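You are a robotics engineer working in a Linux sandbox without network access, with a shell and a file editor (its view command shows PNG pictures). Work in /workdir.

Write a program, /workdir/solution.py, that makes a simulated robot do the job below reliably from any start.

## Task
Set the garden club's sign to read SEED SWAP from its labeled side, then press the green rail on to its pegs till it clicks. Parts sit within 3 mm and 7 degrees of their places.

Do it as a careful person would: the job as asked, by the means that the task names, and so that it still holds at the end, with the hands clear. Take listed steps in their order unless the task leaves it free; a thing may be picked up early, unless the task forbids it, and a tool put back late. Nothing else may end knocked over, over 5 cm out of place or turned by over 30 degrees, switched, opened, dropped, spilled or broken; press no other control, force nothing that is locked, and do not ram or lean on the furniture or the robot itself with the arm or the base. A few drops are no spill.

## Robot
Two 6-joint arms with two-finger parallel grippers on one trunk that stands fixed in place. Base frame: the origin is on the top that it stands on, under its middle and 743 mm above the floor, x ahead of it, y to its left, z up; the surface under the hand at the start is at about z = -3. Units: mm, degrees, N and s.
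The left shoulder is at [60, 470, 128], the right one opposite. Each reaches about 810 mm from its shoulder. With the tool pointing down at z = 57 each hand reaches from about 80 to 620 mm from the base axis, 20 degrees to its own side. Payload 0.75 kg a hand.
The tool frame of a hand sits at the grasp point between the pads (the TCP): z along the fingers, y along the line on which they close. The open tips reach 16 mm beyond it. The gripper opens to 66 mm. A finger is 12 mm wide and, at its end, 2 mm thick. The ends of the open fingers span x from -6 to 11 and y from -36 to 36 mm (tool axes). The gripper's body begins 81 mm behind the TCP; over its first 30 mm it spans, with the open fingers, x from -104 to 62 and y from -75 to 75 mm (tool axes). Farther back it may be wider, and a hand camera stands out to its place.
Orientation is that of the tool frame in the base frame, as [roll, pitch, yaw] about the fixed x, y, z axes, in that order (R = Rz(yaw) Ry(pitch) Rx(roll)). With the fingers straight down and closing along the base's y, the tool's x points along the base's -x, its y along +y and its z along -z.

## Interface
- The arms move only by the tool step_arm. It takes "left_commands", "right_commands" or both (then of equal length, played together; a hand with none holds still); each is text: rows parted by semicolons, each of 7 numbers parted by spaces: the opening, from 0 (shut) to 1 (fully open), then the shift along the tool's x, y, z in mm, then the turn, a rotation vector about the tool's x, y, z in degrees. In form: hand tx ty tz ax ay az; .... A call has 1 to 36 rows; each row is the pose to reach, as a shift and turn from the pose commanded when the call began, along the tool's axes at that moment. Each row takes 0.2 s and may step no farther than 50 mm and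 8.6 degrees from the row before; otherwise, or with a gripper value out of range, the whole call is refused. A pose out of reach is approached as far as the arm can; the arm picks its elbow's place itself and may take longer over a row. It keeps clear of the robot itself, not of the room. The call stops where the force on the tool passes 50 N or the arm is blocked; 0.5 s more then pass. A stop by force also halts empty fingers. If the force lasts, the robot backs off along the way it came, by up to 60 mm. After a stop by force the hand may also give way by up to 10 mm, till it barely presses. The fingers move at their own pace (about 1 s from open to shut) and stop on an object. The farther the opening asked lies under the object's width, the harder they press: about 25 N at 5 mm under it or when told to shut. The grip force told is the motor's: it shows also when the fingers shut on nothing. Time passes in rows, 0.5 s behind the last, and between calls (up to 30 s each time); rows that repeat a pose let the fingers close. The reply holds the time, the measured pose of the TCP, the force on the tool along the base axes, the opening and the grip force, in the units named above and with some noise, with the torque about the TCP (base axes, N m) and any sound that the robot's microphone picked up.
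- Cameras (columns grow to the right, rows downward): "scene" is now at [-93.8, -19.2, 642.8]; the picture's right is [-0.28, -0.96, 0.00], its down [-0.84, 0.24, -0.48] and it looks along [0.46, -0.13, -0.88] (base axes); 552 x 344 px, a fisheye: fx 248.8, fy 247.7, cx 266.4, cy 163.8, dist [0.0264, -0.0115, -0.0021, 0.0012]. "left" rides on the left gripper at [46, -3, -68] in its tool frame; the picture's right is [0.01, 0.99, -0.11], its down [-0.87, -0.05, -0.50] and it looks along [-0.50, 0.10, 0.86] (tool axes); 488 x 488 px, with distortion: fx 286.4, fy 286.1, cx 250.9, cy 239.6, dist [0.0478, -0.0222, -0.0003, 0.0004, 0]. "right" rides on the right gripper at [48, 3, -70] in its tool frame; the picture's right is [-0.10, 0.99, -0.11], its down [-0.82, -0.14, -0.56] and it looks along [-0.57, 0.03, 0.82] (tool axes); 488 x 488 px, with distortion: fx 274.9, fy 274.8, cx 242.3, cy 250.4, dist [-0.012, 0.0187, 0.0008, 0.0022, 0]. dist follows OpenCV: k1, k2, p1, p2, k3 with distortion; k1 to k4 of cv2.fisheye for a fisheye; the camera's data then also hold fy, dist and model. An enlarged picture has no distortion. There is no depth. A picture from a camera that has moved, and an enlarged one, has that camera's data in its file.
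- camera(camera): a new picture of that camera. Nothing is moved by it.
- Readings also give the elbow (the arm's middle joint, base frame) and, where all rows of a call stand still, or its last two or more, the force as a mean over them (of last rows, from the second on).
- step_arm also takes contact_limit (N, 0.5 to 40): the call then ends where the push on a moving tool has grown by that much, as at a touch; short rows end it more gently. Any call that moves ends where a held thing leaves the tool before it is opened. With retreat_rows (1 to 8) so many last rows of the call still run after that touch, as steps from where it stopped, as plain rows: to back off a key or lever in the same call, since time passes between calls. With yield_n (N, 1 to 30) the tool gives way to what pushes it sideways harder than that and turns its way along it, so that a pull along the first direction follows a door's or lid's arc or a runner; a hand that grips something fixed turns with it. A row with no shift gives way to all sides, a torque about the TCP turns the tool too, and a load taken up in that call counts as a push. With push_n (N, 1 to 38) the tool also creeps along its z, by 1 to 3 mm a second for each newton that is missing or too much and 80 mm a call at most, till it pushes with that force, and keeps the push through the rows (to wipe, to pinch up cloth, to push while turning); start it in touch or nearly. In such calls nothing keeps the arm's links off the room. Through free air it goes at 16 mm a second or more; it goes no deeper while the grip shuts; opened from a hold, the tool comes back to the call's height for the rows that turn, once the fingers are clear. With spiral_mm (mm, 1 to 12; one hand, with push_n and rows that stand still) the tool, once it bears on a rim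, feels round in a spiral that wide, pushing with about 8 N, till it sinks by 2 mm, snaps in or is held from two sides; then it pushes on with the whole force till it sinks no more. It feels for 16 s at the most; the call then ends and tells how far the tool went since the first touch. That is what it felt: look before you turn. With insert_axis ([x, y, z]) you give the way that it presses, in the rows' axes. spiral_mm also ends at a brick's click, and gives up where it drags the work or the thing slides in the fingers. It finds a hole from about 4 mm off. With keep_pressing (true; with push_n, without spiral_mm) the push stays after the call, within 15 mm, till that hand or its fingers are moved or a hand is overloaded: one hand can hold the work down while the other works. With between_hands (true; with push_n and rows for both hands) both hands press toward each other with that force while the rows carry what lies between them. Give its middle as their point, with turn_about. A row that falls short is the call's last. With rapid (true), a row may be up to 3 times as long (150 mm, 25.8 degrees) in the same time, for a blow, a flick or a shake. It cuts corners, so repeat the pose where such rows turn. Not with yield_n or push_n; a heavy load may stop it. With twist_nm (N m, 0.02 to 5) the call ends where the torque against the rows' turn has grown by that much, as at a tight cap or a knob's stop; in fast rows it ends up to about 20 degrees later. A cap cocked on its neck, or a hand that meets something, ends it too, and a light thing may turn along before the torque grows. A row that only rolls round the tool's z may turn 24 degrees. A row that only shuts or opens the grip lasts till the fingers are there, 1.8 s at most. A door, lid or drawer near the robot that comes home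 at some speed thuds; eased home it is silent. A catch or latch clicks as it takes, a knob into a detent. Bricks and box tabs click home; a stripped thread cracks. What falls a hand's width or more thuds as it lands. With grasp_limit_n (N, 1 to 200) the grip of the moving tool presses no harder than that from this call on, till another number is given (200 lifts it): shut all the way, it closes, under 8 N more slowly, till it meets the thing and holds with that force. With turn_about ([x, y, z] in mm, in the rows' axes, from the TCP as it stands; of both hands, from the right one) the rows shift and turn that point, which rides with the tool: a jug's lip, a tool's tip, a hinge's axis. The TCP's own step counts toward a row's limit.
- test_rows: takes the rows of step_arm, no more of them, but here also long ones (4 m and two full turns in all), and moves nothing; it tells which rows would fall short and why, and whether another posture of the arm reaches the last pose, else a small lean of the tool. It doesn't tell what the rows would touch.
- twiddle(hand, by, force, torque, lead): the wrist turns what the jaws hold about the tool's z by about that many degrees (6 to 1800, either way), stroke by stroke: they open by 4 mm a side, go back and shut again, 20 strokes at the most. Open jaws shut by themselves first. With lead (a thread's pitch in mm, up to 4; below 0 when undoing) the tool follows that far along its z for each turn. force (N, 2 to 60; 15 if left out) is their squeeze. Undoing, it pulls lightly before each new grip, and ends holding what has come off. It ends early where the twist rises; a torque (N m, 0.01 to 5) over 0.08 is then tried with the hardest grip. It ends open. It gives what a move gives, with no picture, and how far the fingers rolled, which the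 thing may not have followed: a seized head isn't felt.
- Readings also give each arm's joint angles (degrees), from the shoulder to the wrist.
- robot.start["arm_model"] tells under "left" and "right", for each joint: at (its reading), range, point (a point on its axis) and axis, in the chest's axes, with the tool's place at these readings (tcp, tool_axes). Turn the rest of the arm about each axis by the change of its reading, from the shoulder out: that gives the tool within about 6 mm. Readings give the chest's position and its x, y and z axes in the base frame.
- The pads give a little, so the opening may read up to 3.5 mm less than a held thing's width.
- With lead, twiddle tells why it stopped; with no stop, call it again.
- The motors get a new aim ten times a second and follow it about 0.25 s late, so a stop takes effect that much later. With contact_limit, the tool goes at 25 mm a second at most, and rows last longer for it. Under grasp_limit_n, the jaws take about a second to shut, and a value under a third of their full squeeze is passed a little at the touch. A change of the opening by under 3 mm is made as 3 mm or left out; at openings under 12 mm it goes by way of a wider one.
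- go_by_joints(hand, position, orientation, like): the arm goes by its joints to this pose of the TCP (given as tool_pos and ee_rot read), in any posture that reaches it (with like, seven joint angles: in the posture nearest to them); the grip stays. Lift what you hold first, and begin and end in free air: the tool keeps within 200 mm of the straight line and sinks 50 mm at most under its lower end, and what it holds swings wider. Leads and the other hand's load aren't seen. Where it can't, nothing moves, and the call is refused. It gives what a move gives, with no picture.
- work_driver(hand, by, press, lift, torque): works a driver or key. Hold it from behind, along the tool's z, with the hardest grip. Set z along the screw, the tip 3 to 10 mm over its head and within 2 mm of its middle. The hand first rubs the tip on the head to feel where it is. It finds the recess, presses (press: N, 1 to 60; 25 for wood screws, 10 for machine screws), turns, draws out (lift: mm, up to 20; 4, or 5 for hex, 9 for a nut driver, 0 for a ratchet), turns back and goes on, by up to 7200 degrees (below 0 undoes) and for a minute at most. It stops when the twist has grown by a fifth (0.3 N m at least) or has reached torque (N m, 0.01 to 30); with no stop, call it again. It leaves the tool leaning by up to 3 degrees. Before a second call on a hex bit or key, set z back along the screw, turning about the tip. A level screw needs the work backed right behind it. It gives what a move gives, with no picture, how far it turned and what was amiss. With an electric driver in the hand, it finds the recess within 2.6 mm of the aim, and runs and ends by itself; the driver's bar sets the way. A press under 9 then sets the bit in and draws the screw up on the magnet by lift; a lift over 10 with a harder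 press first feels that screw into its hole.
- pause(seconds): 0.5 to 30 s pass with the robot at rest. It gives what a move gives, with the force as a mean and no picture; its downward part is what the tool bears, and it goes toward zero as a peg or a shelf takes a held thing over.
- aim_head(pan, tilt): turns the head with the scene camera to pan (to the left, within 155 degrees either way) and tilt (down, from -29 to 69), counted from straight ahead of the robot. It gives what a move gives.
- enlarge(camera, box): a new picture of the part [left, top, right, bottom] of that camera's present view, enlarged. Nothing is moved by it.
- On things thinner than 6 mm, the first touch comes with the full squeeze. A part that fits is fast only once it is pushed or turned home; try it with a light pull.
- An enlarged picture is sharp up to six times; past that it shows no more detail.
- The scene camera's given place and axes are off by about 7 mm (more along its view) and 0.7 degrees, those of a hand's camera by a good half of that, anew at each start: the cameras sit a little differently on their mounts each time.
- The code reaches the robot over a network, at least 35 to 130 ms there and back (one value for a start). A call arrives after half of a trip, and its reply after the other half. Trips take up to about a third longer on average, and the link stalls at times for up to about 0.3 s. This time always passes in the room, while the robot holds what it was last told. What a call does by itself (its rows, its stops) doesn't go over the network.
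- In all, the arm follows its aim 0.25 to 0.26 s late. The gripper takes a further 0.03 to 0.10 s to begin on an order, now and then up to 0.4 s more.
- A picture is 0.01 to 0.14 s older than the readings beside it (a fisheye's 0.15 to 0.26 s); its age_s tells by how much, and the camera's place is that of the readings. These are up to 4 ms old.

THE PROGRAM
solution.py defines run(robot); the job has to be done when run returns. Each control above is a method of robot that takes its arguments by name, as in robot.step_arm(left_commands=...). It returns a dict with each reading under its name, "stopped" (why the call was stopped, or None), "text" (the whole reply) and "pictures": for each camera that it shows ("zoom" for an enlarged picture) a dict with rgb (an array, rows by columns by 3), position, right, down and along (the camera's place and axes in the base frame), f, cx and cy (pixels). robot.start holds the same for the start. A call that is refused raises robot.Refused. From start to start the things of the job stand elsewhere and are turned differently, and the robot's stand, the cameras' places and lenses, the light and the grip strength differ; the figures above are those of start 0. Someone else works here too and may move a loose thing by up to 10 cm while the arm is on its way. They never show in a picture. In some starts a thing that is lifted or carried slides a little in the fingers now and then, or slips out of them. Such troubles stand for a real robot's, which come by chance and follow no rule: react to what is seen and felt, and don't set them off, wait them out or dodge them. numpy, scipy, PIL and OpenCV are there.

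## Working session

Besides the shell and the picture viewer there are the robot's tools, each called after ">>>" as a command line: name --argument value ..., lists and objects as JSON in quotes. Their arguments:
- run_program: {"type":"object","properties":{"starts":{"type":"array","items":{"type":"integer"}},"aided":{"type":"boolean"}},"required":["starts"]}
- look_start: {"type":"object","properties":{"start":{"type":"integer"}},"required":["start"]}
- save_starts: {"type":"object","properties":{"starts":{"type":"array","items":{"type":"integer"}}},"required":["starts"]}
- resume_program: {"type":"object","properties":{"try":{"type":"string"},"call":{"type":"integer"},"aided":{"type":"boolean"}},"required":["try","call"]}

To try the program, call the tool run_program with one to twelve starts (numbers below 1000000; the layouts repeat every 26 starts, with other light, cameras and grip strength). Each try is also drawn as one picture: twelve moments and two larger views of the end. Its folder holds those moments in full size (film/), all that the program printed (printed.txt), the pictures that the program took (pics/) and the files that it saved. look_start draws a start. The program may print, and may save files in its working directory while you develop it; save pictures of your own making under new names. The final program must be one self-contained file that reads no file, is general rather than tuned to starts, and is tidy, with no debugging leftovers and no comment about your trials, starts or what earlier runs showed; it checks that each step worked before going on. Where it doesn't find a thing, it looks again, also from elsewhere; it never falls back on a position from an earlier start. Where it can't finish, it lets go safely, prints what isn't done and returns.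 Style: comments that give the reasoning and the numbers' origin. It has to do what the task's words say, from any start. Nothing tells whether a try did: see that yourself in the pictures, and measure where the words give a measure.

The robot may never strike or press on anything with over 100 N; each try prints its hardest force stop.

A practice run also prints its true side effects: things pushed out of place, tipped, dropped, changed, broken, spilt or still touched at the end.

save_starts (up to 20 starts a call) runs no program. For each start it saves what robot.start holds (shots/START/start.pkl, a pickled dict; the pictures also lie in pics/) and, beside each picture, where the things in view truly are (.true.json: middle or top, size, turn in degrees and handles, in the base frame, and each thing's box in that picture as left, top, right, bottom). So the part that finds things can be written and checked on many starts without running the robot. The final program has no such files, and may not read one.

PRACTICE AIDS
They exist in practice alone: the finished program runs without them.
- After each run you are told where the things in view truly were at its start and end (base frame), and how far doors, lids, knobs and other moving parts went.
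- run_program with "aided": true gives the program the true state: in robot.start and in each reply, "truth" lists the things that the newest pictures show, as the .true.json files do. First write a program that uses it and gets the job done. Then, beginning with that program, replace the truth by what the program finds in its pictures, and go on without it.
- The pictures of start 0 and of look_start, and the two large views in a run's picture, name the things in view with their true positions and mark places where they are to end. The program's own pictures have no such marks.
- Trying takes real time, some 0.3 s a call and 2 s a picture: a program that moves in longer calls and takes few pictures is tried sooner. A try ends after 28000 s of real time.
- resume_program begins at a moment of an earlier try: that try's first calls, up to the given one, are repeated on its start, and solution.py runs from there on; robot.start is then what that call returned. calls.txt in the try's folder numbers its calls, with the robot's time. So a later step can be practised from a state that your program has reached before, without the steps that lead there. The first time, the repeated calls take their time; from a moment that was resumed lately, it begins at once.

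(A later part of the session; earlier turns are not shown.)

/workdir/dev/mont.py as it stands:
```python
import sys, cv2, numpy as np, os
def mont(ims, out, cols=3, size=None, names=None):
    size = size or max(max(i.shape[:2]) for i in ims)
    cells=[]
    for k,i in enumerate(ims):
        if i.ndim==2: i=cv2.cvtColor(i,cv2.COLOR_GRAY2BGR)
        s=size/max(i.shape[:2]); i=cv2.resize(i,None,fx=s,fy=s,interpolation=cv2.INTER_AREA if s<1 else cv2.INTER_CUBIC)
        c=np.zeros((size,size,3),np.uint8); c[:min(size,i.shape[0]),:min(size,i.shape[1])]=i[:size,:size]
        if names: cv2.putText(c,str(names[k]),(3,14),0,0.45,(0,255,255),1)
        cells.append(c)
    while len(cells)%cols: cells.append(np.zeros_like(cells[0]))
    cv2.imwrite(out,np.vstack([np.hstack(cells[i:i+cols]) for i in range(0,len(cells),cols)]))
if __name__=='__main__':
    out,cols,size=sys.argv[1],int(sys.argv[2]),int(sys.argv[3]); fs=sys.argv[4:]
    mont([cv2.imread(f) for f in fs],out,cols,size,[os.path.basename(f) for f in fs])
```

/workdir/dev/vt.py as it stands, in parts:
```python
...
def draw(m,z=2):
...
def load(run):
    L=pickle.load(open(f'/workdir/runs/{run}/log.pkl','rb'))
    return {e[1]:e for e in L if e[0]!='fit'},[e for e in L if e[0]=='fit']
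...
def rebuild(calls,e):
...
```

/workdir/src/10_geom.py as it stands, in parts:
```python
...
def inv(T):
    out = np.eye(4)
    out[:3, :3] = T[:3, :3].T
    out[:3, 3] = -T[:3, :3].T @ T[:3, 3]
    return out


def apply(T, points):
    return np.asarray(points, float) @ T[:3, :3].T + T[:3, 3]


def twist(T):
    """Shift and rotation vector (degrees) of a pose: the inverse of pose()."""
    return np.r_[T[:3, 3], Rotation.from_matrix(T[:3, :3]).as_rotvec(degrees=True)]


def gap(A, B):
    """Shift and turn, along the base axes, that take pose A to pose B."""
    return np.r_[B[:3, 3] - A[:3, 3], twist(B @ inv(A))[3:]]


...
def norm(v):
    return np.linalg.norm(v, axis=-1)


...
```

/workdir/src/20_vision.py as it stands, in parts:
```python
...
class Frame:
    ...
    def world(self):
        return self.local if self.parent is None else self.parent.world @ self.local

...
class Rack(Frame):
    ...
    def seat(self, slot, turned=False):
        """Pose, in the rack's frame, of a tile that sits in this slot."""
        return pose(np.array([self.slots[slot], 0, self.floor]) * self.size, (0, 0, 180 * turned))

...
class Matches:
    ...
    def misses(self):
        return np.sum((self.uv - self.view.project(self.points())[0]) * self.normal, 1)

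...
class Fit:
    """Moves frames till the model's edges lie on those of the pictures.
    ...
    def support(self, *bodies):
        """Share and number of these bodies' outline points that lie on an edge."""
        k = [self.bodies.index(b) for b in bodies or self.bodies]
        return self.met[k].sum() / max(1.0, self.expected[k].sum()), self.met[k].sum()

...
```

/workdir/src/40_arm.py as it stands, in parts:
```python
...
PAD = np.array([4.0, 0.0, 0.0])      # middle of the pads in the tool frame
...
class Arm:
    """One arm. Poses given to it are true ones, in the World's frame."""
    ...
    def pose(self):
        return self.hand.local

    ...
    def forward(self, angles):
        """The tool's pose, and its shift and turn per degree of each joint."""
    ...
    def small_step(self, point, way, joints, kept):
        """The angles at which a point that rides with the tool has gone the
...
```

View /tmp/m.png

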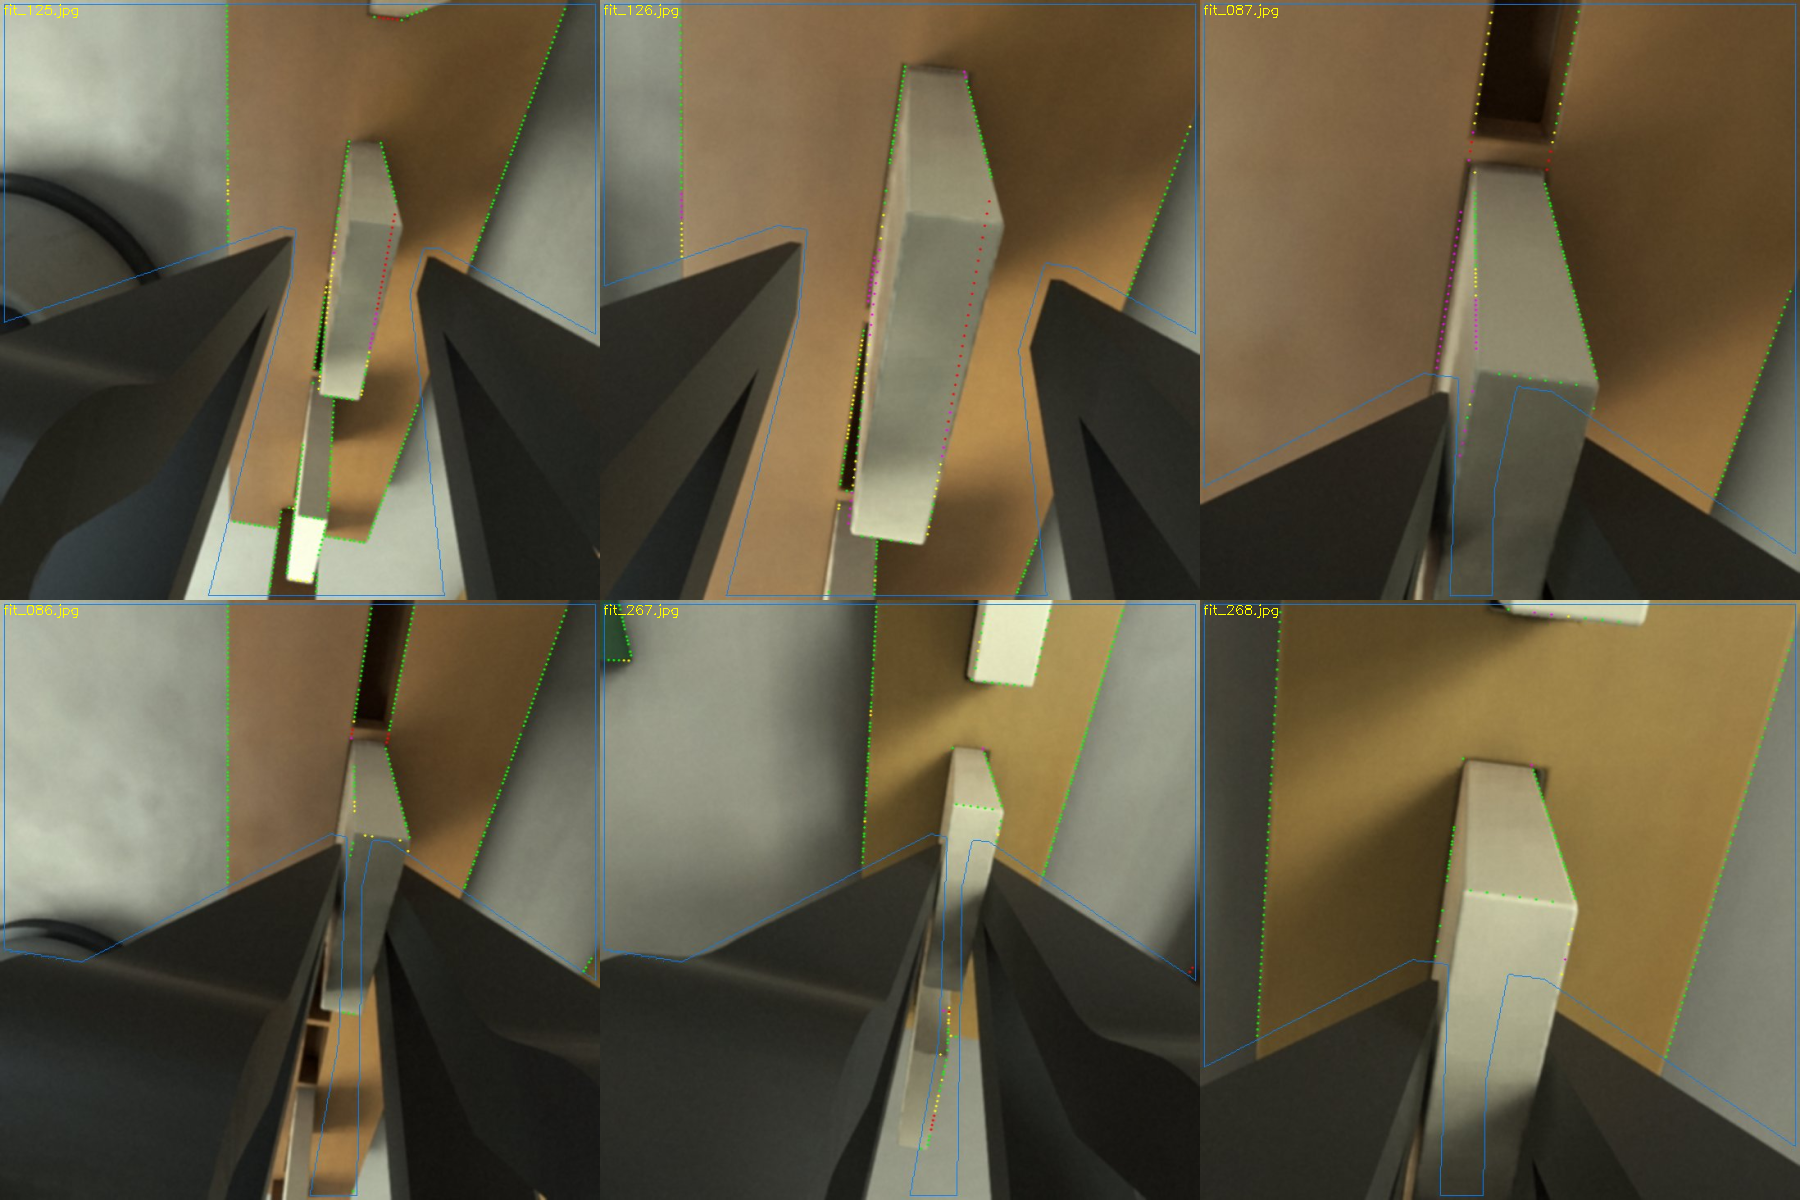

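```bash
cd /workdir/dev && cat > t19.py <<'E'
from vt import *
calls,fits=load('014_start12')
e=[f for f in fits if f[1]==126][0]
res=[]
for fs in (0.96,0.98,1,1.02,1.04):
  for dx in (-4,0,4):
    views,B,free=rebuild(calls,e); stand=B[0]; t=stand.tiles[3]; hand=views[0].frame.parent
    for b in B:
        if isinstance(b,Tile): b.local=b.parent.seat(b.slot,b.turned)
    hand.local=pose(stand.world[:3,0]*dx)@calls[-126][2]['before']
    for v in views: v.f*=fs
    free[t]=[.3,.3,0,.5,0,1]
    f=Fit(views,B,free); r=[np.sqrt(np.mean(np.minimum(m.misses()[m.found]**2,4))) for m in f.matches]
    print(fs,dx,np.round(f.support(),2),np.round(f.support(t),2),np.round(r,2),gap(calls[-126][2]['before'],hand.local),twist(inv(stand.seat(3,t.turned))@t.local))
    if fs==1 and dx==0:
        for i,m in enumerate(f.matches): cv2.imwrite(f'/tmp/e{i}.png',draw(m))
for e in fits[:40]:
    if e[2]['n']==1: print(e[1],round(e[2]['support'][0],2),end='; ')
E
python3 t19.py; python3 mont.py /tmp/m.png 2 900 /tmp/e0.png /tmp/e1.png
```

```text
0.96 -4 [ 0.72 93.48] [ 0.54 25.77] [0.54 1.02] [-1.71 -5.37 -3.97  1.07 -1.59 -0.18] [ 0.28 -0.49  0.   -1.13  0.    1.97]
0.96 0 [ 0.66 97.14] [ 0.59 28.12] [0.79 0.99] [-1.5  -4.01 -3.85  0.88 -1.31 -0.25] [-0.19 -0.79  0.   -1.07  0.    2.31]
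0.96 4 [ 0.77 91.38] [ 0.55 18.73] [0.84 0.88] [-1.13 -2.86 -3.77  0.71 -0.92 -0.28] [-0.05 -0.13  0.    0.06  0.   -2.23]
0.98 -4 [ 0.71 92.64] [ 0.51 24.51] [0.63 1.01] [-1.86 -4.53 -2.06  0.77 -1.84 -0.08] [ 0.31 -0.31  0.   -1.2   0.    1.86]
0.98 0 [  0.7  106.77] [ 0.58 27.83] [0.75 0.93] [-1.59 -2.09 -1.87  0.46 -1.49 -0.18] [ 0.02 -0.75  0.   -1.16  0.    2.29]
0.98 4 [  0.87 112.6 ] [ 0.87 34.86] [0.39 0.94] [-1.67 -1.92 -1.88  0.42 -1.58 -0.17] [-0.04 -0.2   0.    0.13  0.   -0.25]
1 -4 [ 0.65 86.34] [ 0.47 22.48] [0.63 1.06] [-1.93 -3.68 -0.16  0.46 -2.01 -0.  ] [ 0.32 -0.18  0.   -1.19  0.    1.84]
1 0 [ 0.67 86.61] [ 0.46 21.91] [0.65 0.92] [-1.86 -2.64 -0.1   0.33 -1.91 -0.03] [ 0.33 -0.65  0.   -1.51  0.    2.02]
1 4 [ 0.56 87.56] [ 0.47 22.48] [0.77 0.73] [-1.45  1.45  0.13 -0.15 -1.39 -0.17] [-0.16 -0.82  0.   -0.99  0.    2.56]
1.02 -4 [ 0.64 87.02] [ 0.44 21.02] [0.62 1.01] [-1.96 -2.16  1.76  0.08 -2.1   0.05] [ 0.33 -0.45  0.   -1.48  0.    1.92]
1.02 0 [ 0.66 85.38] [ 0.44 21.09] [0.59 0.89] [-1.9  -1.21  1.81 -0.04 -2.01  0.02] [ 0.34 -0.67  0.   -1.57  0.    2.09]
1.02 4 [ 0.7  88.59] [ 0.5  19.81] [0.57 0.8 ] [-1.98  1.2   1.89 -0.31 -2.04 -0.02] [ 0.39  0.58  0.   -0.05  0.    1.81]
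1.04 -4 [ 0.62 87.49] [ 0.44 21.05] [0.63 1.01] [-1.91 -0.77  3.66 -0.26 -2.1   0.09] [ 0.32 -0.53  0.   -1.52  0.    1.95]
1.04 0 [ 0.6  84.51] [ 0.43 20.5 ] [0.63 0.94] [-1.95 -0.16  3.69 -0.34 -2.12  0.08] [ 0.36 -0.63  0.   -1.61  0.    2.04]
1.04 4 [ 0.72 98.47] [ 0.58 27.84] [0.59 0.7 ] [-1.82  2.72  3.83 -0.67 -1.94  0.02] [ 0.33 -0.73  0.   -1.41  0.    2.43]
1 1.0; 1 1.0; 1 1.0; 1 1.0; 1 1.0; 1 1.0; 1 1.0; 2 1.0; 2 0.67; 2 0.26; 2 0.22; 2 1.0; 2 1.0; 2 1.0; 
```

View /tmp/m.png

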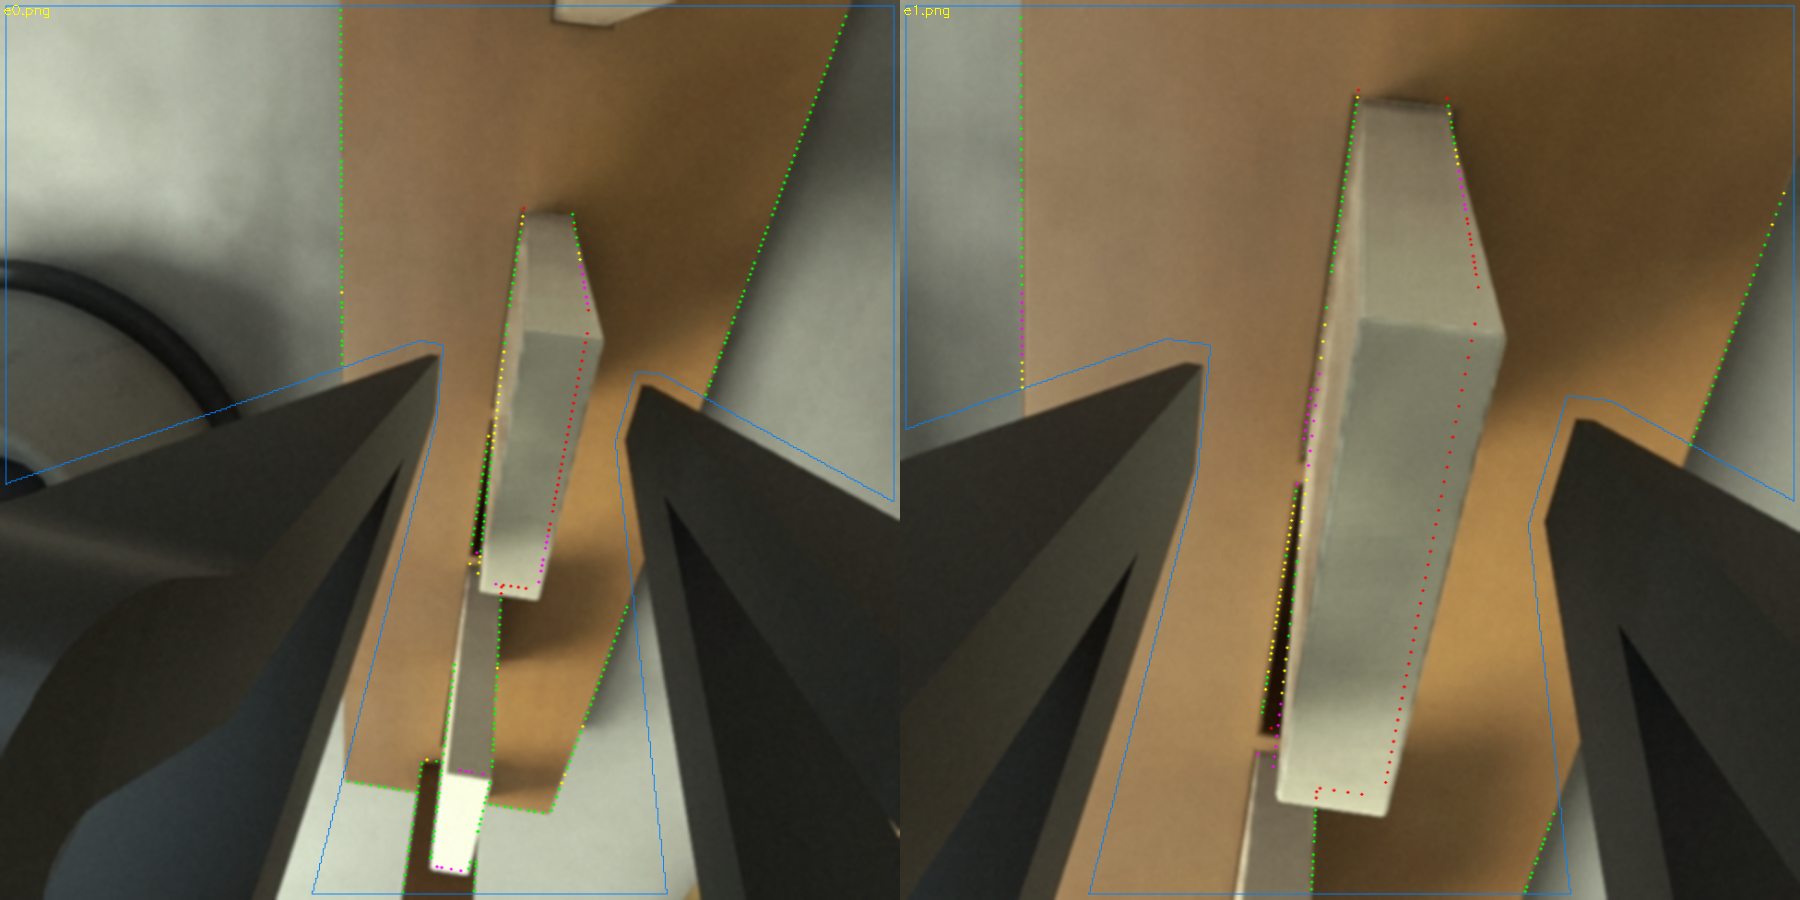

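```bash
cd /workdir/runs && grep -E "MOVE|MISSED|Trying" 014_start7/printed.txt | cut -c1-50 | tr '\n' ';' | cut -c1-1200; echo; cd ../dev; cat > t20.py <<'E'
from vt import *
import sys,re
# estimated foot pose against the truth, for low/sunk lines
run,lo,hi=sys.argv[1],int(sys.argv[2]),int(sys.argv[3])
calls,fits=load(run)
lines={int(m[1]):m[2] for l in open(f'../runs/{run}/printed.txt') if (m:=re.match(r'\[(\d+)\] ((low|sunk|mid|seated).*)',l))}
for n in sorted(lines):
    if lo<=n<=hi:
        H=calls[-n][2]['after']; T=calls[n][3]['truth']+calls[n-1][3].get('truth',[])
        t=min((t for t in T if 'tile' in t['name']),key=lambda t:norm(t['centre']-apply(H,[4,0,22])))
        print(n,lines[n][:75],'|',t['name'][7],t['centre'],t['tilt'])
E
python3 t20.py 014_start7 270 480 | awk 'NR<46'
```

```text
[19] MOVE left 0 1 0 > 0 4;[50] MISSED;[76] MOVE left 0 1 1 > 0 5;[119] MOVE right 0 0 5 > 0 3;[150] MOVE right 0 0 4 > 0 2;[193] MOVE right 0 2 0 > 0 1;[233] MOVE right 0 2 4 > 0 0;[262] MOVE left 0 1 3 > 0 6;[302] MOVE left 0 1 4 > 0 4;[326] MISSED;[335] MISSED;[352] MOVE right 12 2 2 > 0 7;[384] MISSED;[396] MISSED;[414] MISSED;[435] MISSED;[450] MISSED;[459] MISSED;[468] MISSED;[477] MISSED;Trying to set the tiles: a tile doesn't go into it;[527] MOVE right 12 2 4 > 0 7;[558] MISSED;[573] MISSED;[588] MISSED;[597] MISSED;[606] MISSED;[620] MOVE right 0 2 3 > 0 5;[649] MISSED;Trying to press the rail home: the right arm was s;Trying to press the rail home: the right arm was s;Trying to press the rail home: the right arm was s;Trying to press the rail home: the right arm was s;Trying to press the rail home: the rail doesn't li;Trying to press the rail home: the right arm was s;

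279 mid [-0.32 -0.77 74.36 0.04 0 -0.15] | a [140.0, 25.0, 114.0] 0
282 low [-0.81 -1.26 6.85 1.05 0.46 -0.1] | a [140.0, 25.0, 60.0] 1
285 low [-0.41 -1.27 6.95 1.2 0.43 0.09] | a [140.0, 25.0, 60.0] 0
288 low [-0.15 -0.88 7.05 1.09 0.32 0.11] | a [140.0, 25.0, 60.0] 0
291 low [-0.12 0.62 6.6 -0.2 0.19 -0.01] | a [139.0, 25.0, 60.0] 0
294 sunk 5.5 [-0.02 0.22 -6 0.59 -1.39 0.22] [-0.9 7.1 -1.6] | a [139.0, 25.0, 48.0] 1
297 sunk 11.5 [0.77 0.3 -10.66 0.61 -1.95 0.32] [-3.2 11.9 -2] | a [139.0, 25.0, 44.0] 1
301 seated [0.17 0.11 0.27 0.55 0.13 0.07] 1.00 | a [140.0, 26.0, 41.0] 0
317 mid [0.37 0.28 69.96 0.1 -0.47 -0.14] | s [140.0, -56.0, 110.0] 0
320 low [0.78 0.3 7.65 0.07 0.69 -0.17] | s [140.0, -55.0, 62.0] 1
323 low [-0.04 -0.04 7.8 -0.07 0.78 0.04] | s [140.0, -56.0, 62.0] 1
326 sunk 5.5 [-1.14 -0.04 0.57 -0.03 0.51 -0.03] [-1.6 10.7 -1] | s [140.0, -57.0, 54.0] 1
329 low [-1.56 -0.01 8.9 -0.39 1.21 -0.07] | s [140.0, -57.0, 62.0] 1
332 low [-0.1 0.13 8.8 -0.23 0.88 -0.22] | s [140.0, -56.0, 62.0] 1
335 sunk 5.5 [-1.32 0.29 0.55 -0.38 0.71 -0.32] [-0.7 6 1] | s [140.0, -57.0, 54.0] 1
338 low [-0.6 -0.39 7.6 -0.06 1.22 -0.32] | s [141.0, -56.0, 61.0] 1
341 low [0.59 0.21 7.4 -0.01 0.93 -0.18] | s [140.0, -55.0, 61.0] 1
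344 sunk 5.5 [0.49 -0.35 -5.44 0.48 0.11 -0.03] [2.9 -12.7 2.6] | s [141.0, -56.0, 49.0] 1
347 sunk 11.5 [-0.3 -0.35 -9.12 0.36 0.05 -0.01] [2 -9.3 2.3] | s [141.0, -56.0, 45.0] 1
351 seated [0.14 0.32 -0.03 0.25 -0.34 0.04] 1.00 | s [141.0, -56.0, 41.0] 0
369 mid [0.05 -2.53 72.7 -0.09 -0.12 0.02] | p [141.0, 66.0, 112.0] 0
372 low [-1.44 0.44 5.22 -0.17 0.7 -0.34] | p [138.0, 66.0, 59.0] 0
375 low [-0.83 -0.01 5.59 -0.24 0.84 -0.14] | p [138.0, 66.0, 60.0] 0
378 low [0.98 -0.06 5.89 -0.3 0.54 -0.02] | p [138.0, 68.0, 60.0] 1
381 low [0.08 -0.33 5.66 -0.36 0.55 0.01] | p [138.0, 67.0, 60.0] 1
384 sunk 5.5 [4.1 -0.57 0.79 -0.07 0.38 -0.07] [-0.1 1.1 3.1] | p [139.0, 69.0, 55.0] 1
387 low [2.3 -0.22 4.76 -0.26 0.01 0.01] | p [138.0, 69.0, 59.0] 1
390 low [-0.86 0.47 4.65 -0.33 0.99 0.04] | p [138.0, 67.0, 59.0] 0
393 low [-0.36 0.37 4.86 -0.35 0.89 -0.05] | p [138.0, 67.0, 59.0] 0
396 sunk 5.5 [2.85 -0.34 0.76 0.94 0.16 0.04] [0.6 5.5 3.7] | p [138.0, 70.0, 55.0] 0
399 low [2.55 0.67 1.51 -0.15 0.38 0.06] | p [137.0, 70.0, 55.0] 0
402 low [1.8 0.65 1.62 -0.33 0.67 0.05] | p [138.0, 69.0, 56.0] 0
405 low [2.07 0.76 4.68 -0.28 0.47 0.08] | p [137.0, 69.0, 59.0] 0
408 low [1.19 1.7 4.33 -0.08 0.59 0.22] | p [137.0, 68.0, 58.0] 0
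411 low [-0.43 0.95 4.21 -0.01 0.93 0.09] | p [137.0, 67.0, 58.0] 0
414 sunk 5.5 [1.72 1.12 0.85 0.03 0.83 0.23] [-1.1 -4.6 0.8] | p [137.0, 69.0, 55.0] 0
417 low [0.51 1.75 4.05 0.13 0.83 0.27] | p [137.0, 68.0, 58.0] 0
420 low [1.57 0.48 4.18 0.09 0.5 -0.14] | p [138.0, 69.0, 58.0] 0
423 low [-8.13 0.11 3.91 0.46 0.63 -0.1] | p [138.0, 67.0, 58.0] 0
426 low [6.25 -0.73 4.72 0.28 -0.85 -0.16] | p [139.0, 74.0, 59.0] 2
429 low [0.62 -1 3.69 0.48 0.58 0.2] | p [139.0, 68.0, 58.0] 0
432 low [0.31 -0.46 3.56 0.3 0.72 -0.04] | p [139.0, 68.0, 58.0] 0
435 sunk 5.5 [-2.44 -0.24 0.72 0.3 0.52 -0.05] [-0.8 -2.2 1.5] | p [139.0, 69.0, 55.0] 0
438 low [-3.14 -0.23 3.26 0.32 0.7 -0.07] | p [139.0, 68.0, 57.0] 0
441 low [0.87 0.56 3.62 0.29 0.11 0.04] | p [138.0, 70.0, 58.0] 0
```

```bash
cd /workdir/dev; cat jr.py; cat > t21.py <<'E'
from vt import *
import sys,re
# first-stage descents: planned against achieved joint changes, and the foot's shift
class R: pass
for run in sys.argv[1:]:
    calls,fits=load(run); r=R(); r.start=calls[0][3]; A={h:Arm(r,h) for h in ('left','right')}
    L=[(int(m[1]),m[2],np.array(m[3].split(),float)) for l in open(f'../runs/{run}/printed.txt') if (m:=re.match(r'\[(\d+)\] (low|sunk 5.5) \[([^\]]*)\]',l))]
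    for a,b in zip(L,L[1:]):
        if b[1]!='low' and b[2][2]>-2.5:
            la,lb=calls[-a[0]][2],calls[-b[0]][2]; arm=A[la['arm']]; arm.angles=la['angles']; arm.hand.local=arm.forward(arm.angles)[0]
            foot=apply(arm.pose,PAD)-[0,0,53]; goal=arm.small_step(foot,np.r_[0,0,-5.5-a[2][2],0,0,0],[0,1,4,5],[0,1,2,5])
            f2=apply(arm.forward(lb['angles'])[0]@inv(arm.pose),foot)
            print(run[-2:],b[0],arm.name[0],la['angles'].round(0),'plan',(goal-arm.angles).round(1),'got',(lb['angles']-arm.angles).round(1),'kin',(f2-foot).round(1),'from',a[2][:3].round(1),'to',b[2][:3].round(1))
E
python3 t21.py 014_start7 014_start11 014_start10 014_start6 013_start3 | sed 's/  */ /g; s/\[ /[/g; s/ \]/]/g'
```

```text
from vt import *
import sys
class R: pass
def track(run):
    calls,fits=load(run); r=R(); r.start=calls[0][3]; arms={n:Arm(r,n) for n in ('left','right')}; out=[]
    for n in sorted(k for k in calls if k>0):
        name,_,k,rep=calls[n]
        if name=='go_by_joints':
            a=arms[k['hand']]; T=pose(k['position']); T[:3,:3]=Rotation.from_euler('xyz',k['orientation'],degrees=True).as_matrix(); a.aim=a.solve(T,np.array(k['like'])[JOINTS]); a.angles=a.read(rep)
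        if name=='step_arm':
            for h,a in arms.items():
                if h+'_commands' in k:
                    T0=a.forward(a.aim)[0]; q0=a.aim; r0=a.angles
                    rows=[[float(x) for x in row.split()] for row in k[h+'_commands'].split(';')]
                    for row in rows: a.aim=a.solve(T0@pose(row[1:4],row[4:]),a.aim)
                    a.angles=a.read(rep); out.append((n,h,len(rows),a.aim-q0,a.angles-r0,a.aim-a.angles,a.angles,rep['time']))
    return out
if __name__=='__main__':
    for n,h,k,da,dq,lag,q,t in track(sys.argv[1]):
        if int(sys.argv[2])<=n<=int(sys.argv[3]): print(n,h[0],'%2d'%k,'daim',' '.join('%6.2f'%x for x in da),'| dq',' '.join('%6.2f'%x for x in dq),'| lag',' '.join('%5.2f'%x for x in lag),'|',q.round().astype(int))
t7 50 l [79. 40. 59. 3. 85. -10.] plan [0. 0.9 0. 0. -0.4 -0.] got [0. 0.3 0. 0. -0.2 0.] kin [0.1 -0.3 -2.8] from [0. 0.8 2.6] to [-0.6 0.2 -1.]
t7 326 l [79. 38. 61. 4. 83. -11.] plan [0. 1.5 0. 0. -0.6 -0.] got [0. 0.7 0.2 0. -0.7 0.] kin [0.2 -0.7 -7.5] from [-0. -0. 7.8] to [-1.1 -0. 0.6]
t7 335 l [79. 38. 61. 4. 83. -11.] plan [0. 1.6 0. 0. -0.6 -0.] got [0. 0.8 0.1 0.1 -0.6 0.] kin [-0.3 -0.7 -7.8] from [-0.1 0.1 8.8] to [-1.3 0.3 0.6]
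t7 384 r [82. 33. 70. 1. 62. -9.] plan [0. 1.2 0. 0. -0.5 -0.] got [0. 0.6 0. 0.1 -0.7 0.] kin [-0.1 2. -5.2] from [0.1 -0.3 5.7] to [4.1 -0.6 0.8]
t7 396 r [82. 33. 70. 2. 62. -9.] plan [0. 1.1 0. 0. -0.5 -0.] got [0. 0.6 -0.1 0. -0.8 0.] kin [0.4 2.9 -4.6] from [-0.4 0.4 4.9] to [2.8 -0.3 0.8]
t7 414 r [82. 33. 70. 2. 62. -9.] plan [0. 1. 0. 0. -0.4 -0.] got [0. 0.5 -0.2 0.2 -0.4 -0.2] kin [-0.4 2. -3.3] from [-0.4 1. 4.2] to [1.7 1.1 0.8]
t7 435 r [82. 34. 70. 2. 62. -9.] plan [0. 1. 0. 0. -0.4 -0.] got [-0.1 0.3 -0.1 0.1 -0.3 -0.1] kin [0.8 1.2 -2.1] from [0.3 -0.5 3.6] to [-2.4 -0.2 0.7]
t7 450 r [82. 34. 70. 2. 62. -9.] plan [0. 0.9 0. 0. -0.4 -0.] got [0. 0.2 0. 0.1 -0.4 0.] kin [-0.2 1.4 -1.6] from [0.3 -0.1 3.] to [1.7 -0.2 0.7]
t7 459 r [82. 33. 70. 2. 62. -9.] plan [0. 1.1 0. 0. -0.4 -0.] got [0. 0.5 0. 0.1 -0.7 0.] kin [-0. 2.2 -4.3] from [0.6 -0.2 4.3] to [4.3 -0.5 0.7]
t7 468 r [82. 33. 70. 2. 62. -9.] plan [0. 1.1 0. 0. -0.4 -0.] got [0. 0.5 0. 0. -0.6 0.] kin [0.3 1.7 -4.3] from [0. 0.5 4.7] to [3.8 0.2 0.6]
t7 477 r [82. 34. 70. 3. 62. -9.] plan [0. 0.8 0. 0. -0.3 -0.] got [0. 0.2 0. 0.1 -0.5 0.] kin [-0.1 1.8 -1.5] from [-0.2 0.2 2.1] to [2.2 0.1 0.6]
t7 558 r [82. 34. 68. 2. 65. -8.] plan [0. 1.2 0. 0. -0.5 -0.] got [0. 0.6 0. 0. -0.7 0.] kin [0.3 2. -5.3] from [0.8 -0.2 5.8] to [4.6 -0.5 0.8]
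t7 573 r [82. 34. 68. 1. 65. -8.] plan [0. 1.2 0. 0. -0.5 -0.] got [0. 0.5 0. 0. -0.5 0.] kin [0.2 1.3 -4.5] from [0.2 -0.8 5.5] to [3.8 -1. 0.8]
t7 588 r [82. 34. 68. 1. 65. -8.] plan [0. 1.3 0. 0. -0.5 -0.] got [0. 0.5 0. 0. -0.4 0.] kin [0.1 0.9 -4.5] from [-0.3 -0.2 6.2] to [2.9 -0.5 1.1]
t7 597 r [82. 34. 68. 1. 66. -8.] plan [0. 1.2 0. 0. -0.5 -0.] got [0. 0.7 0. 0.1 -0.4 0.] kin [-0.3 0.6 -6.4] from [-0.3 -0.3 5.8] to [0.4 0.1 -1.2]
t7 606 r [82. 34. 68. 1. 65. -8.] plan [0. 1.3 0. 0. -0.5 -0.] got [0. 0.7 0. 0.1 -0.2 0.] kin [-0.4 -0.3 -6.6] from [-0.5 0.5 6.3] to [-1.1 0.6 -0.5]
t7 649 r [81. 25. 83. -1. 70. -9.] plan [-0. 1.1 0. 0. -0.5 0.] got [0. 0.6 -0.1 0. 0.1 0.] kin [-0.1 -0.9 -4.4] from [0.5 0.7 3.7] to [-0.5 0.6 -0.9]
11 52 r [80. 41. 56. 6. 73. -27.] plan [0. 1.3 0. 0. -0.5 -0.] got [-0.1 0.7 0. -0.2 -0.6 0.] kin [2.1 1. -6.7] from [-0.5 0.1 6.8] to [0. -1. 0.3]
11 70 r [80. 41. 57. 6. 73. -26.] plan [0. 1.2 0. 0. -0.5 -0.] got [-0.1 0.7 -0.4 -0.2 -0.3 0.] kin [2.2 1.7 -4.6] from [0.6 0.3 5.9] to [1.6 -0.8 0.7]
11 79 r [80. 42. 56. 6. 73. -26.] plan [0. 0.8 0. 0. -0.4 -0.] got [0. 0.2 0.2 0.2 -0.4 -0.3] kin [-0.7 0.5 -2.9] from [0.6 -0.5 2.7] to [0.5 -0. -0.5]
11 88 r [80. 42. 57. 6. 73. -26.] plan [0. 0.9 0. 0. -0.4 -0.] got [0. 0.5 0. 0.1 -0.3 -0.2] kin [-0.3 0.4 -4.8] from [0.1 -0.3 3.6] to [-0.1 0.3 -1.7]
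11 308 l [79. 4. 115. -0. 58. 3.] plan [-0. 2.1 0. 0. -0.8 0.] got [-0.2 1.3 -0.2 0.1 -0.5 -0.2] kin [1.1 -1. -6.9] from [0.1 0.8 7.] to [-1.6 0.6 0.5]
11 358 l [80. 17. 96. -1. 64. 4.] plan [-0. 1.9 0. 0. -0.7 0.] got [0. 1.4 0. 0.1 -0.7 0.] kin [-0.3 -0.5 -10.4] from [0.4 0.4 8.2] to [0.4 0.5 -1.4]
10 175 l [81. 29. 77. -1. 76. 163.] plan [-0. 1.3 0. 0. -0.5 0.] got [0. 0.7 0. 0. -0.5 -0.1] kin [0.1 -1. -5.9] from [-0.1 -0.1 5.2] to [1. 0.8 -0.9]
t6 295 r [74. 26. 81. 3. 75. 159.] plan [0. 1.5 0. 0. -0.6 -0.] got [-0.1 0.9 0. 0.1 -0.5 -0.3] kin [0.6 0.6 -7.4] from [0.1 0.4 7.] to [-1.1 0.6 -1.2]
```

```bash
cd /workdir && grep -l spiral runs/*/solution.py dev/*.py; R=runs/014_start7; python3 dev/mont.py /tmp/m.png 3 600 $R/fit_380.jpg $R/fit_381.jpg $R/fit_384.jpg $R/fit_422.jpg $R/fit_423.jpg $R/fit_369.jpg; grep -E "^\[(3[5-9][0-9]|4[0-3][0-9])\] look" $R/printed.txt | cut -c1-150 | head -30
```

```text
[351] look l [-0.3 0.1 -1 0 -0.3 0] 0.90 156 x1 [0.1 0.3 -0 0.2 -0.3 0] 1.00 41
[356] look r [3.7 2.3 2.5 -0.6 0.8 -0.3] 0.99 69 x1
[358] look r [-0.3 -0.1 -0.7 0 0 0.1] 0.92 66 x1
[360] look r [0 0.5 -0.4 0.2 0 0.1] 0.95 69 x1
[363] look r [-0.3 -0.1 0.2 -0.1 -0 -0.1] 0.93 60 x1 [-0.4 0.3 0.1 0.1 0.5 -0.5] 0.98 21
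[367] look r [3.1 3.2 4 0.5 -0.1 -0] 0.98 49 x1 [0.6 -0.1 -0 -0.1 -0.5 0] 1.00 18
[369] look r [-0.2 -0.5 -0 0.2 -0 0.1] 0.97 43 x1 [-0.1 -0 -0 0 0.1 -0] 1.00 18
[372] look r [-0.2 -0 -1.6 -0.4 -0.2 -0.3] 1.00 37 x1 [-0.6 0 0.5 0.1 0.2 -0] 0.99 19
[375] look r [-0.1 -0 -0.1 0 0 0] 1.00 43 x1 [-0.3 0 -0.2 0.1 0.4 -0.1] 1.00 25
[378] look r [0.6 -0.2 -0 -0.1 -0 -0] 1.00 44 x1 [-0.1 0 0 0.1 0.1 -0] 1.00 25
[381] look r [-0.2 0.2 -0 0.3 0.1 -0.1] 0.89 39 x1 [-0 -0 0 -0 0 0.] 1.00 24
[384] look r [0.4 2.1 0.4 0 0.1 0] 0.83 41 x3 [-0.1 0.1 0 0.1 -0 -0.1] 0.90 22
[387] look r [-0.1 -2 -0.6 -0.1 -0.2 0] 0.93 40 x1 [0.1 -0.1 -0 -0.1 -0.1 0.1] 1.00 24
[390] look r [-0.3 0 0.3 -0.2 -0.1 -0.1] 0.88 37 x1 [0 -0.1 0 -0.1 0.1 0.1] 0.99 19
[393] look r [0 0.1 0.2 0 -0 0] 0.84 38 x3 [-0 -0 -0 -0 0 -0.] 1.00 24
[396] look r [1.4 0.1 0.5 0.5 1.2 0.2] 0.91 53 x1 [-0.2 0.1 0.1 0.1 0.1 -0.1] 1.00 25
[399] look r [-1.3 -0 -0.2 -0.4 -1.2 -0.1] 0.95 42 x2 [0.2 -0.1 -0 -0.1 -0.2 0.1] 0.93 18
[402] look r [-0.4 0.1 -0.7 -0 -0.1 -0.1] 0.89 41 x1 [-0.1 -0 -0 -0 0.1 0] 0.96 24
[405] look r [0.3 0.1 0.2 -0.1 0 -0.1] 1.00 41 x1 [0 0 0 0 -0 -0.] 0.96 24
[408] look r [-0.1 -0.5 -0.3 -0 -0 0.1] 0.96 44 x1 [-0 0 0 0 0 -0.] 0.91 24
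[411] look r [0.1 0.2 0.1 0 0 -0.1] 1.00 41 x1 [-0 -0 0 -0 -0 0.] 0.93 18
[414] look r [0.2 0.1 0 -0 -0.1 -0] 0.89 41 x1 [-0 0 -0 0 0 0.] 0.95 23
[417] look r [-0.1 -0.5 0.5 -0 -0 0.1] 1.00 41 x1 [-0 -0 -0 0 -0 -0.] 0.92 24
[420] look r [0.2 0.2 0.1 -0 0 -0.1] 0.77 40 x3 [0.2 -0.1 -0 -0.1 -0.1 0.1] 1.00 24
[423] look r [-0.5 -8.4 -0.1 0.3 0.2 0.1] 0.89 40 x2 [-0.1 0 -0 0.1 0.1 -0] 1.00 22
[426] look r [-0.2 7.8 0.2 -0 -0.1 -0.1] 0.79 39 x3 [-0.1 0.1 0 0.1 0.1 -0.1] 1.00 25
[429] look r [0.7 0.9 -0.1 0.1 0.2 -0] 0.88 46 x1 [-0.1 0 0.1 0 0.1 -0] 1.00 24
[432] look r [-0 -0.3 -0 -0.1 -0.2 0.1] 0.88 39 x1 [-0 -0 -0.1 -0 0.1 0] 1.00 20
[435] look r [-1 -4.1 -0.8 -0 -0.1 0] 0.84 37 x3 [0.2 0 0 0 -0.1 -0] 1.00 24
[438] look r [1.2 0.9 0.9 0.1 -0 -0.2] 0.86 38 x1 [0 -0 0 -0 -0.1 0] 1.00 24
```

View /tmp/m.png

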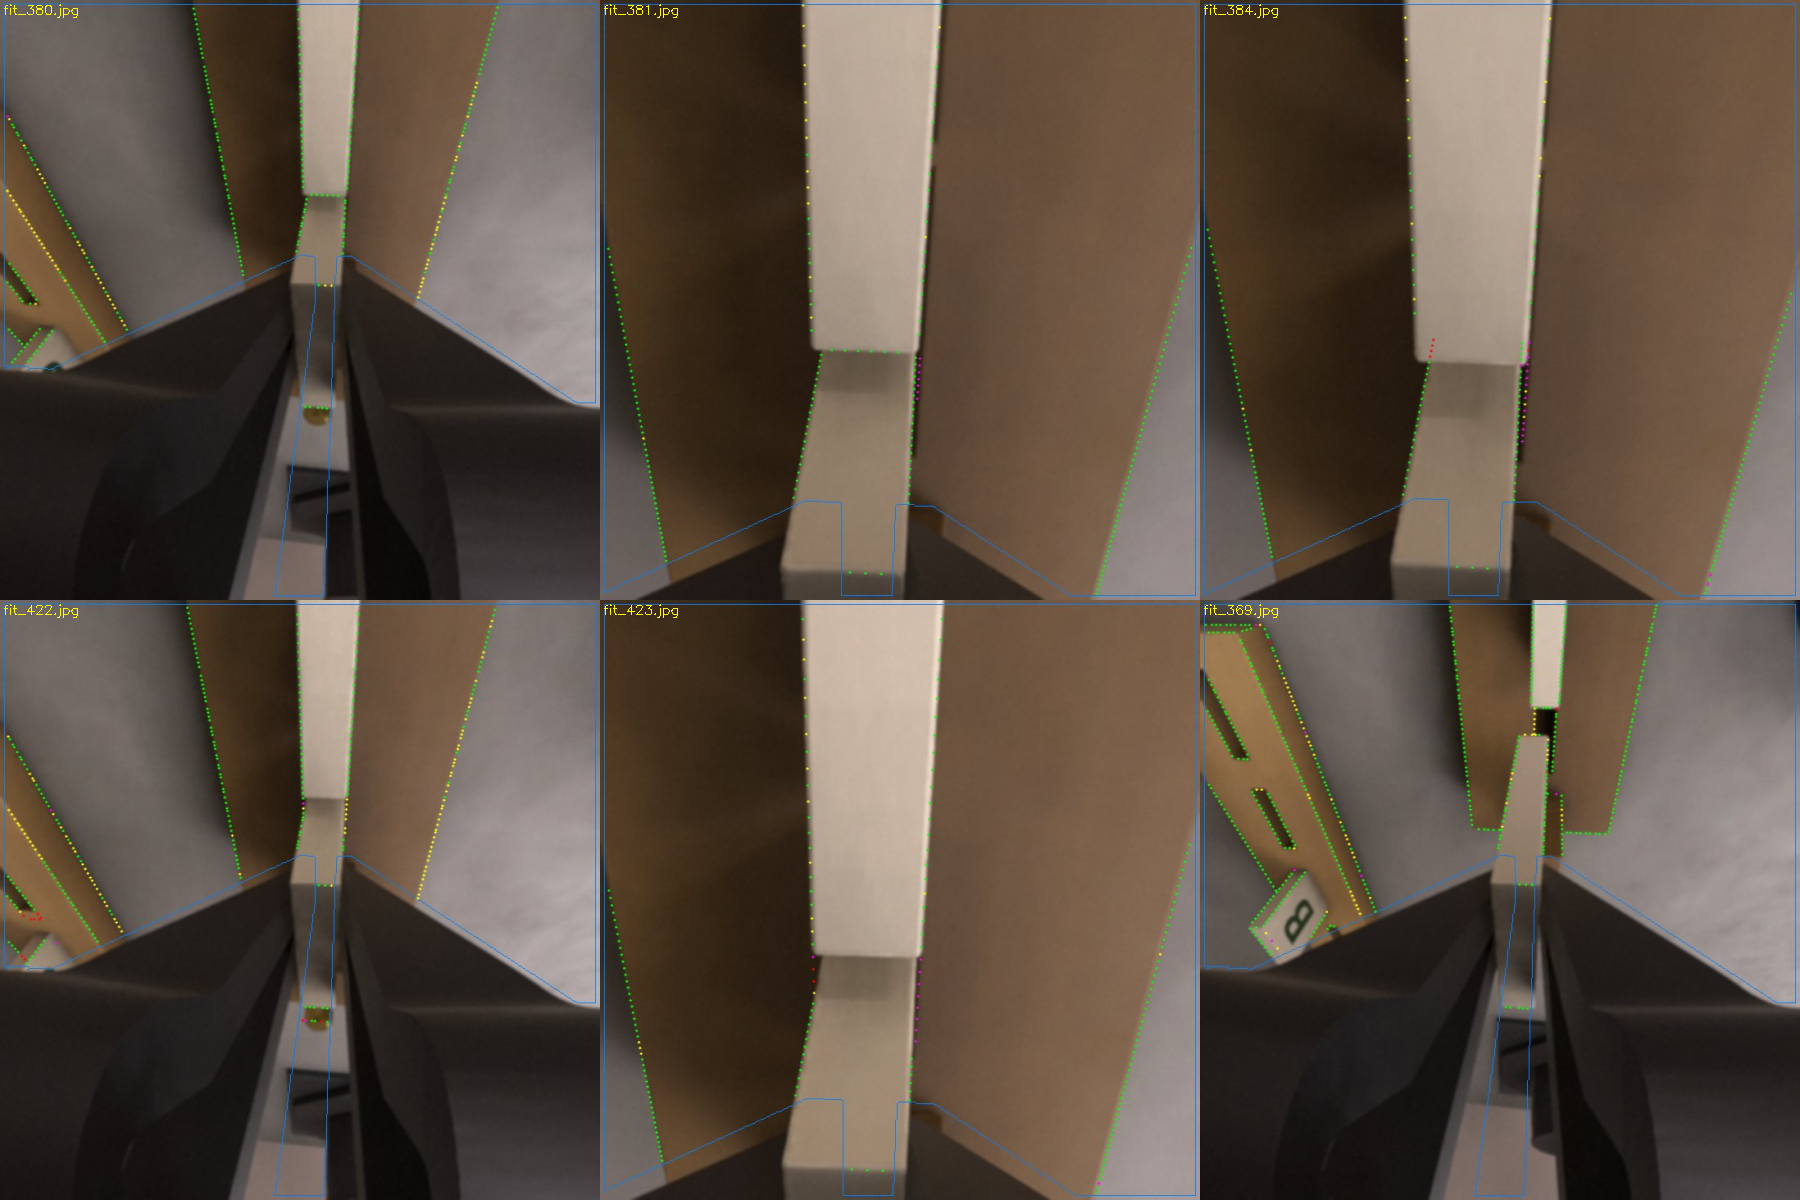

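```bash
cd /workdir/runs && python3 - <<'E'
import re,glob,numpy as np
for f in sorted(glob.glob('01[0-4]*/printed.txt')):
    prev=''
    for l in open(f):
        m=re.match(r'\[(\d+)\] look . \[([^\]]*)\] \S+ \d+ x\d+ \[([^\]]*)\] (\S+)',l)
        if m:
            d=np.array(m[3].split(),float)
            if abs(d[2])>2.0 or abs(d[0])>3: print(f[:11],l.strip()[:130])
E
```

```text
013_start1/ [210] look r [-0.9 0.1 -0.7 -0.1 0.1 0] 0.92 52 x23 [-4 0.1 1.4 -0.1 5.9 -0.1] 0.67 16
013_start1/ [213] look r [0.2 -0.1 0.1 0.1 -0.1 -0] 0.73 49 x19 [-8.1 0.1 3 0.1 6 -0] 0.53 13
013_start1/ [219] look r [0.1 0.5 -0 0.1 0.1 0] 0.99 65 x61 [-11 0.1 3.3 0.1 11.7 -0] 0.70 19
013_start1/ [243] look r [-0.5 8.7 0.7 1.2 -0 0] 0.89 49 x62 [-12.9 0 3.6 0 12 -0.1] 0.60 17
013_start1/ [284] look r [1.4 -9.7 0.4 1.6 2.3 1.5] 0.60 39 x82 [7.9 0.1 -8.9 -0.1 -7.8 0] 0.65 15
013_start1/ [292] look r [0.1 -0.1 -0 0.1 -0 -0.1] 0.71 53 x63 [-5.3 -0.1 2.1 0 5.4 0.1] 0.61 17
013_start1/ [429] look r [12.9 12.9 0.7 0 0.9 0.5] 0.56 29 x46 [-2.7 0.1 3.7 -0.2 15.9 0.1] 0.58 7
013_start1/ [434] look r [0.8 0.4 -0.2 0.1 0 -0.3] 0.77 71 x63 [-2 -0 -5.1 0.1 23.1 0.2] 0.66 19
013_start3/ [87] look r [-0.7 0.4 0.5 -0 -0.6 -0.1] 0.98 67 x1 [0.7 -0 -2.4 0.2 0.4 0.3] 0.94 28
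014_start12 [126] look l [-1.9 -0.7 -0 0.1 -1.9 -0.1] 0.86 118 x1 [0.6 -0.7 2.9 -1.5 3.2 2.2] 0.80 38
014_start12 [234] look l [-1.8 -1.6 -0.3 0.3 -2 0] 0.85 108 x1 [0.5 -0.8 2.6 -1.9 3.3 2.3] 0.73 35
014_start12 [455] look l [0.2 0.5 0.1 -0 0 0] 0.94 59 x1 [-0.3 0.2 -4 0.6 -0.3 -0.2] 0.96 45
014_start12 [473] look l [-0.2 0.1 -0.1 0 0 0] 0.94 49 x1 [-0.7 -0.1 -2.8 0.3 0.6 0.2] 0.75 29
014_start6/ [223] look l [-0.3 0.1 0.1 0.1 0.1 -0.2] 0.81 62 x3 [1.3 0.2 -2.4 0.1 -0.5 -0.1] 0.99 34
014_start6/ [254] look r [0.5 0.5 -0 -0.3 0.1 -0.1] 0.97 47 x1 [0.5 -0.1 -2.2 -0.2 -1.1 0.2] 0.90 18
014_start6/ [330] look r [4.3 -25.5 -4.3 1.6 0.8 0.9] 1.00 3 x22 [1.5 0 -2.2 -0.1 0.5 -0.3] 0.99 16
014_start7/ [35] look l [-0 0 -0.7 -0 0 0] 0.93 63 x1 [-0.3 -0.1 -2.2 -0.1 -0.4 -0.1] 0.87 16
014_start7/ [91] look l [-0.7 -3.1 2.3 0.2 0.3 0.2] 0.96 72 x1 [0 -0.2 -2.3 -0.3 0 -0.1] 0.83 20
014_start7/ [277] look l [-0.6 -0.4 3.6 0.1 -0 0.2] 0.98 98 x1 [-0.3 0 -2.2 -0.1 0.5 -0] 1.00 18
014_start7/ [490] look r [0.4 0.5 -0.6 -0.2 0.1 0.1] 0.98 45 x1 [0.9 -0.1 -2.2 -0.2 -1.7 0.1] 1.00 20
```

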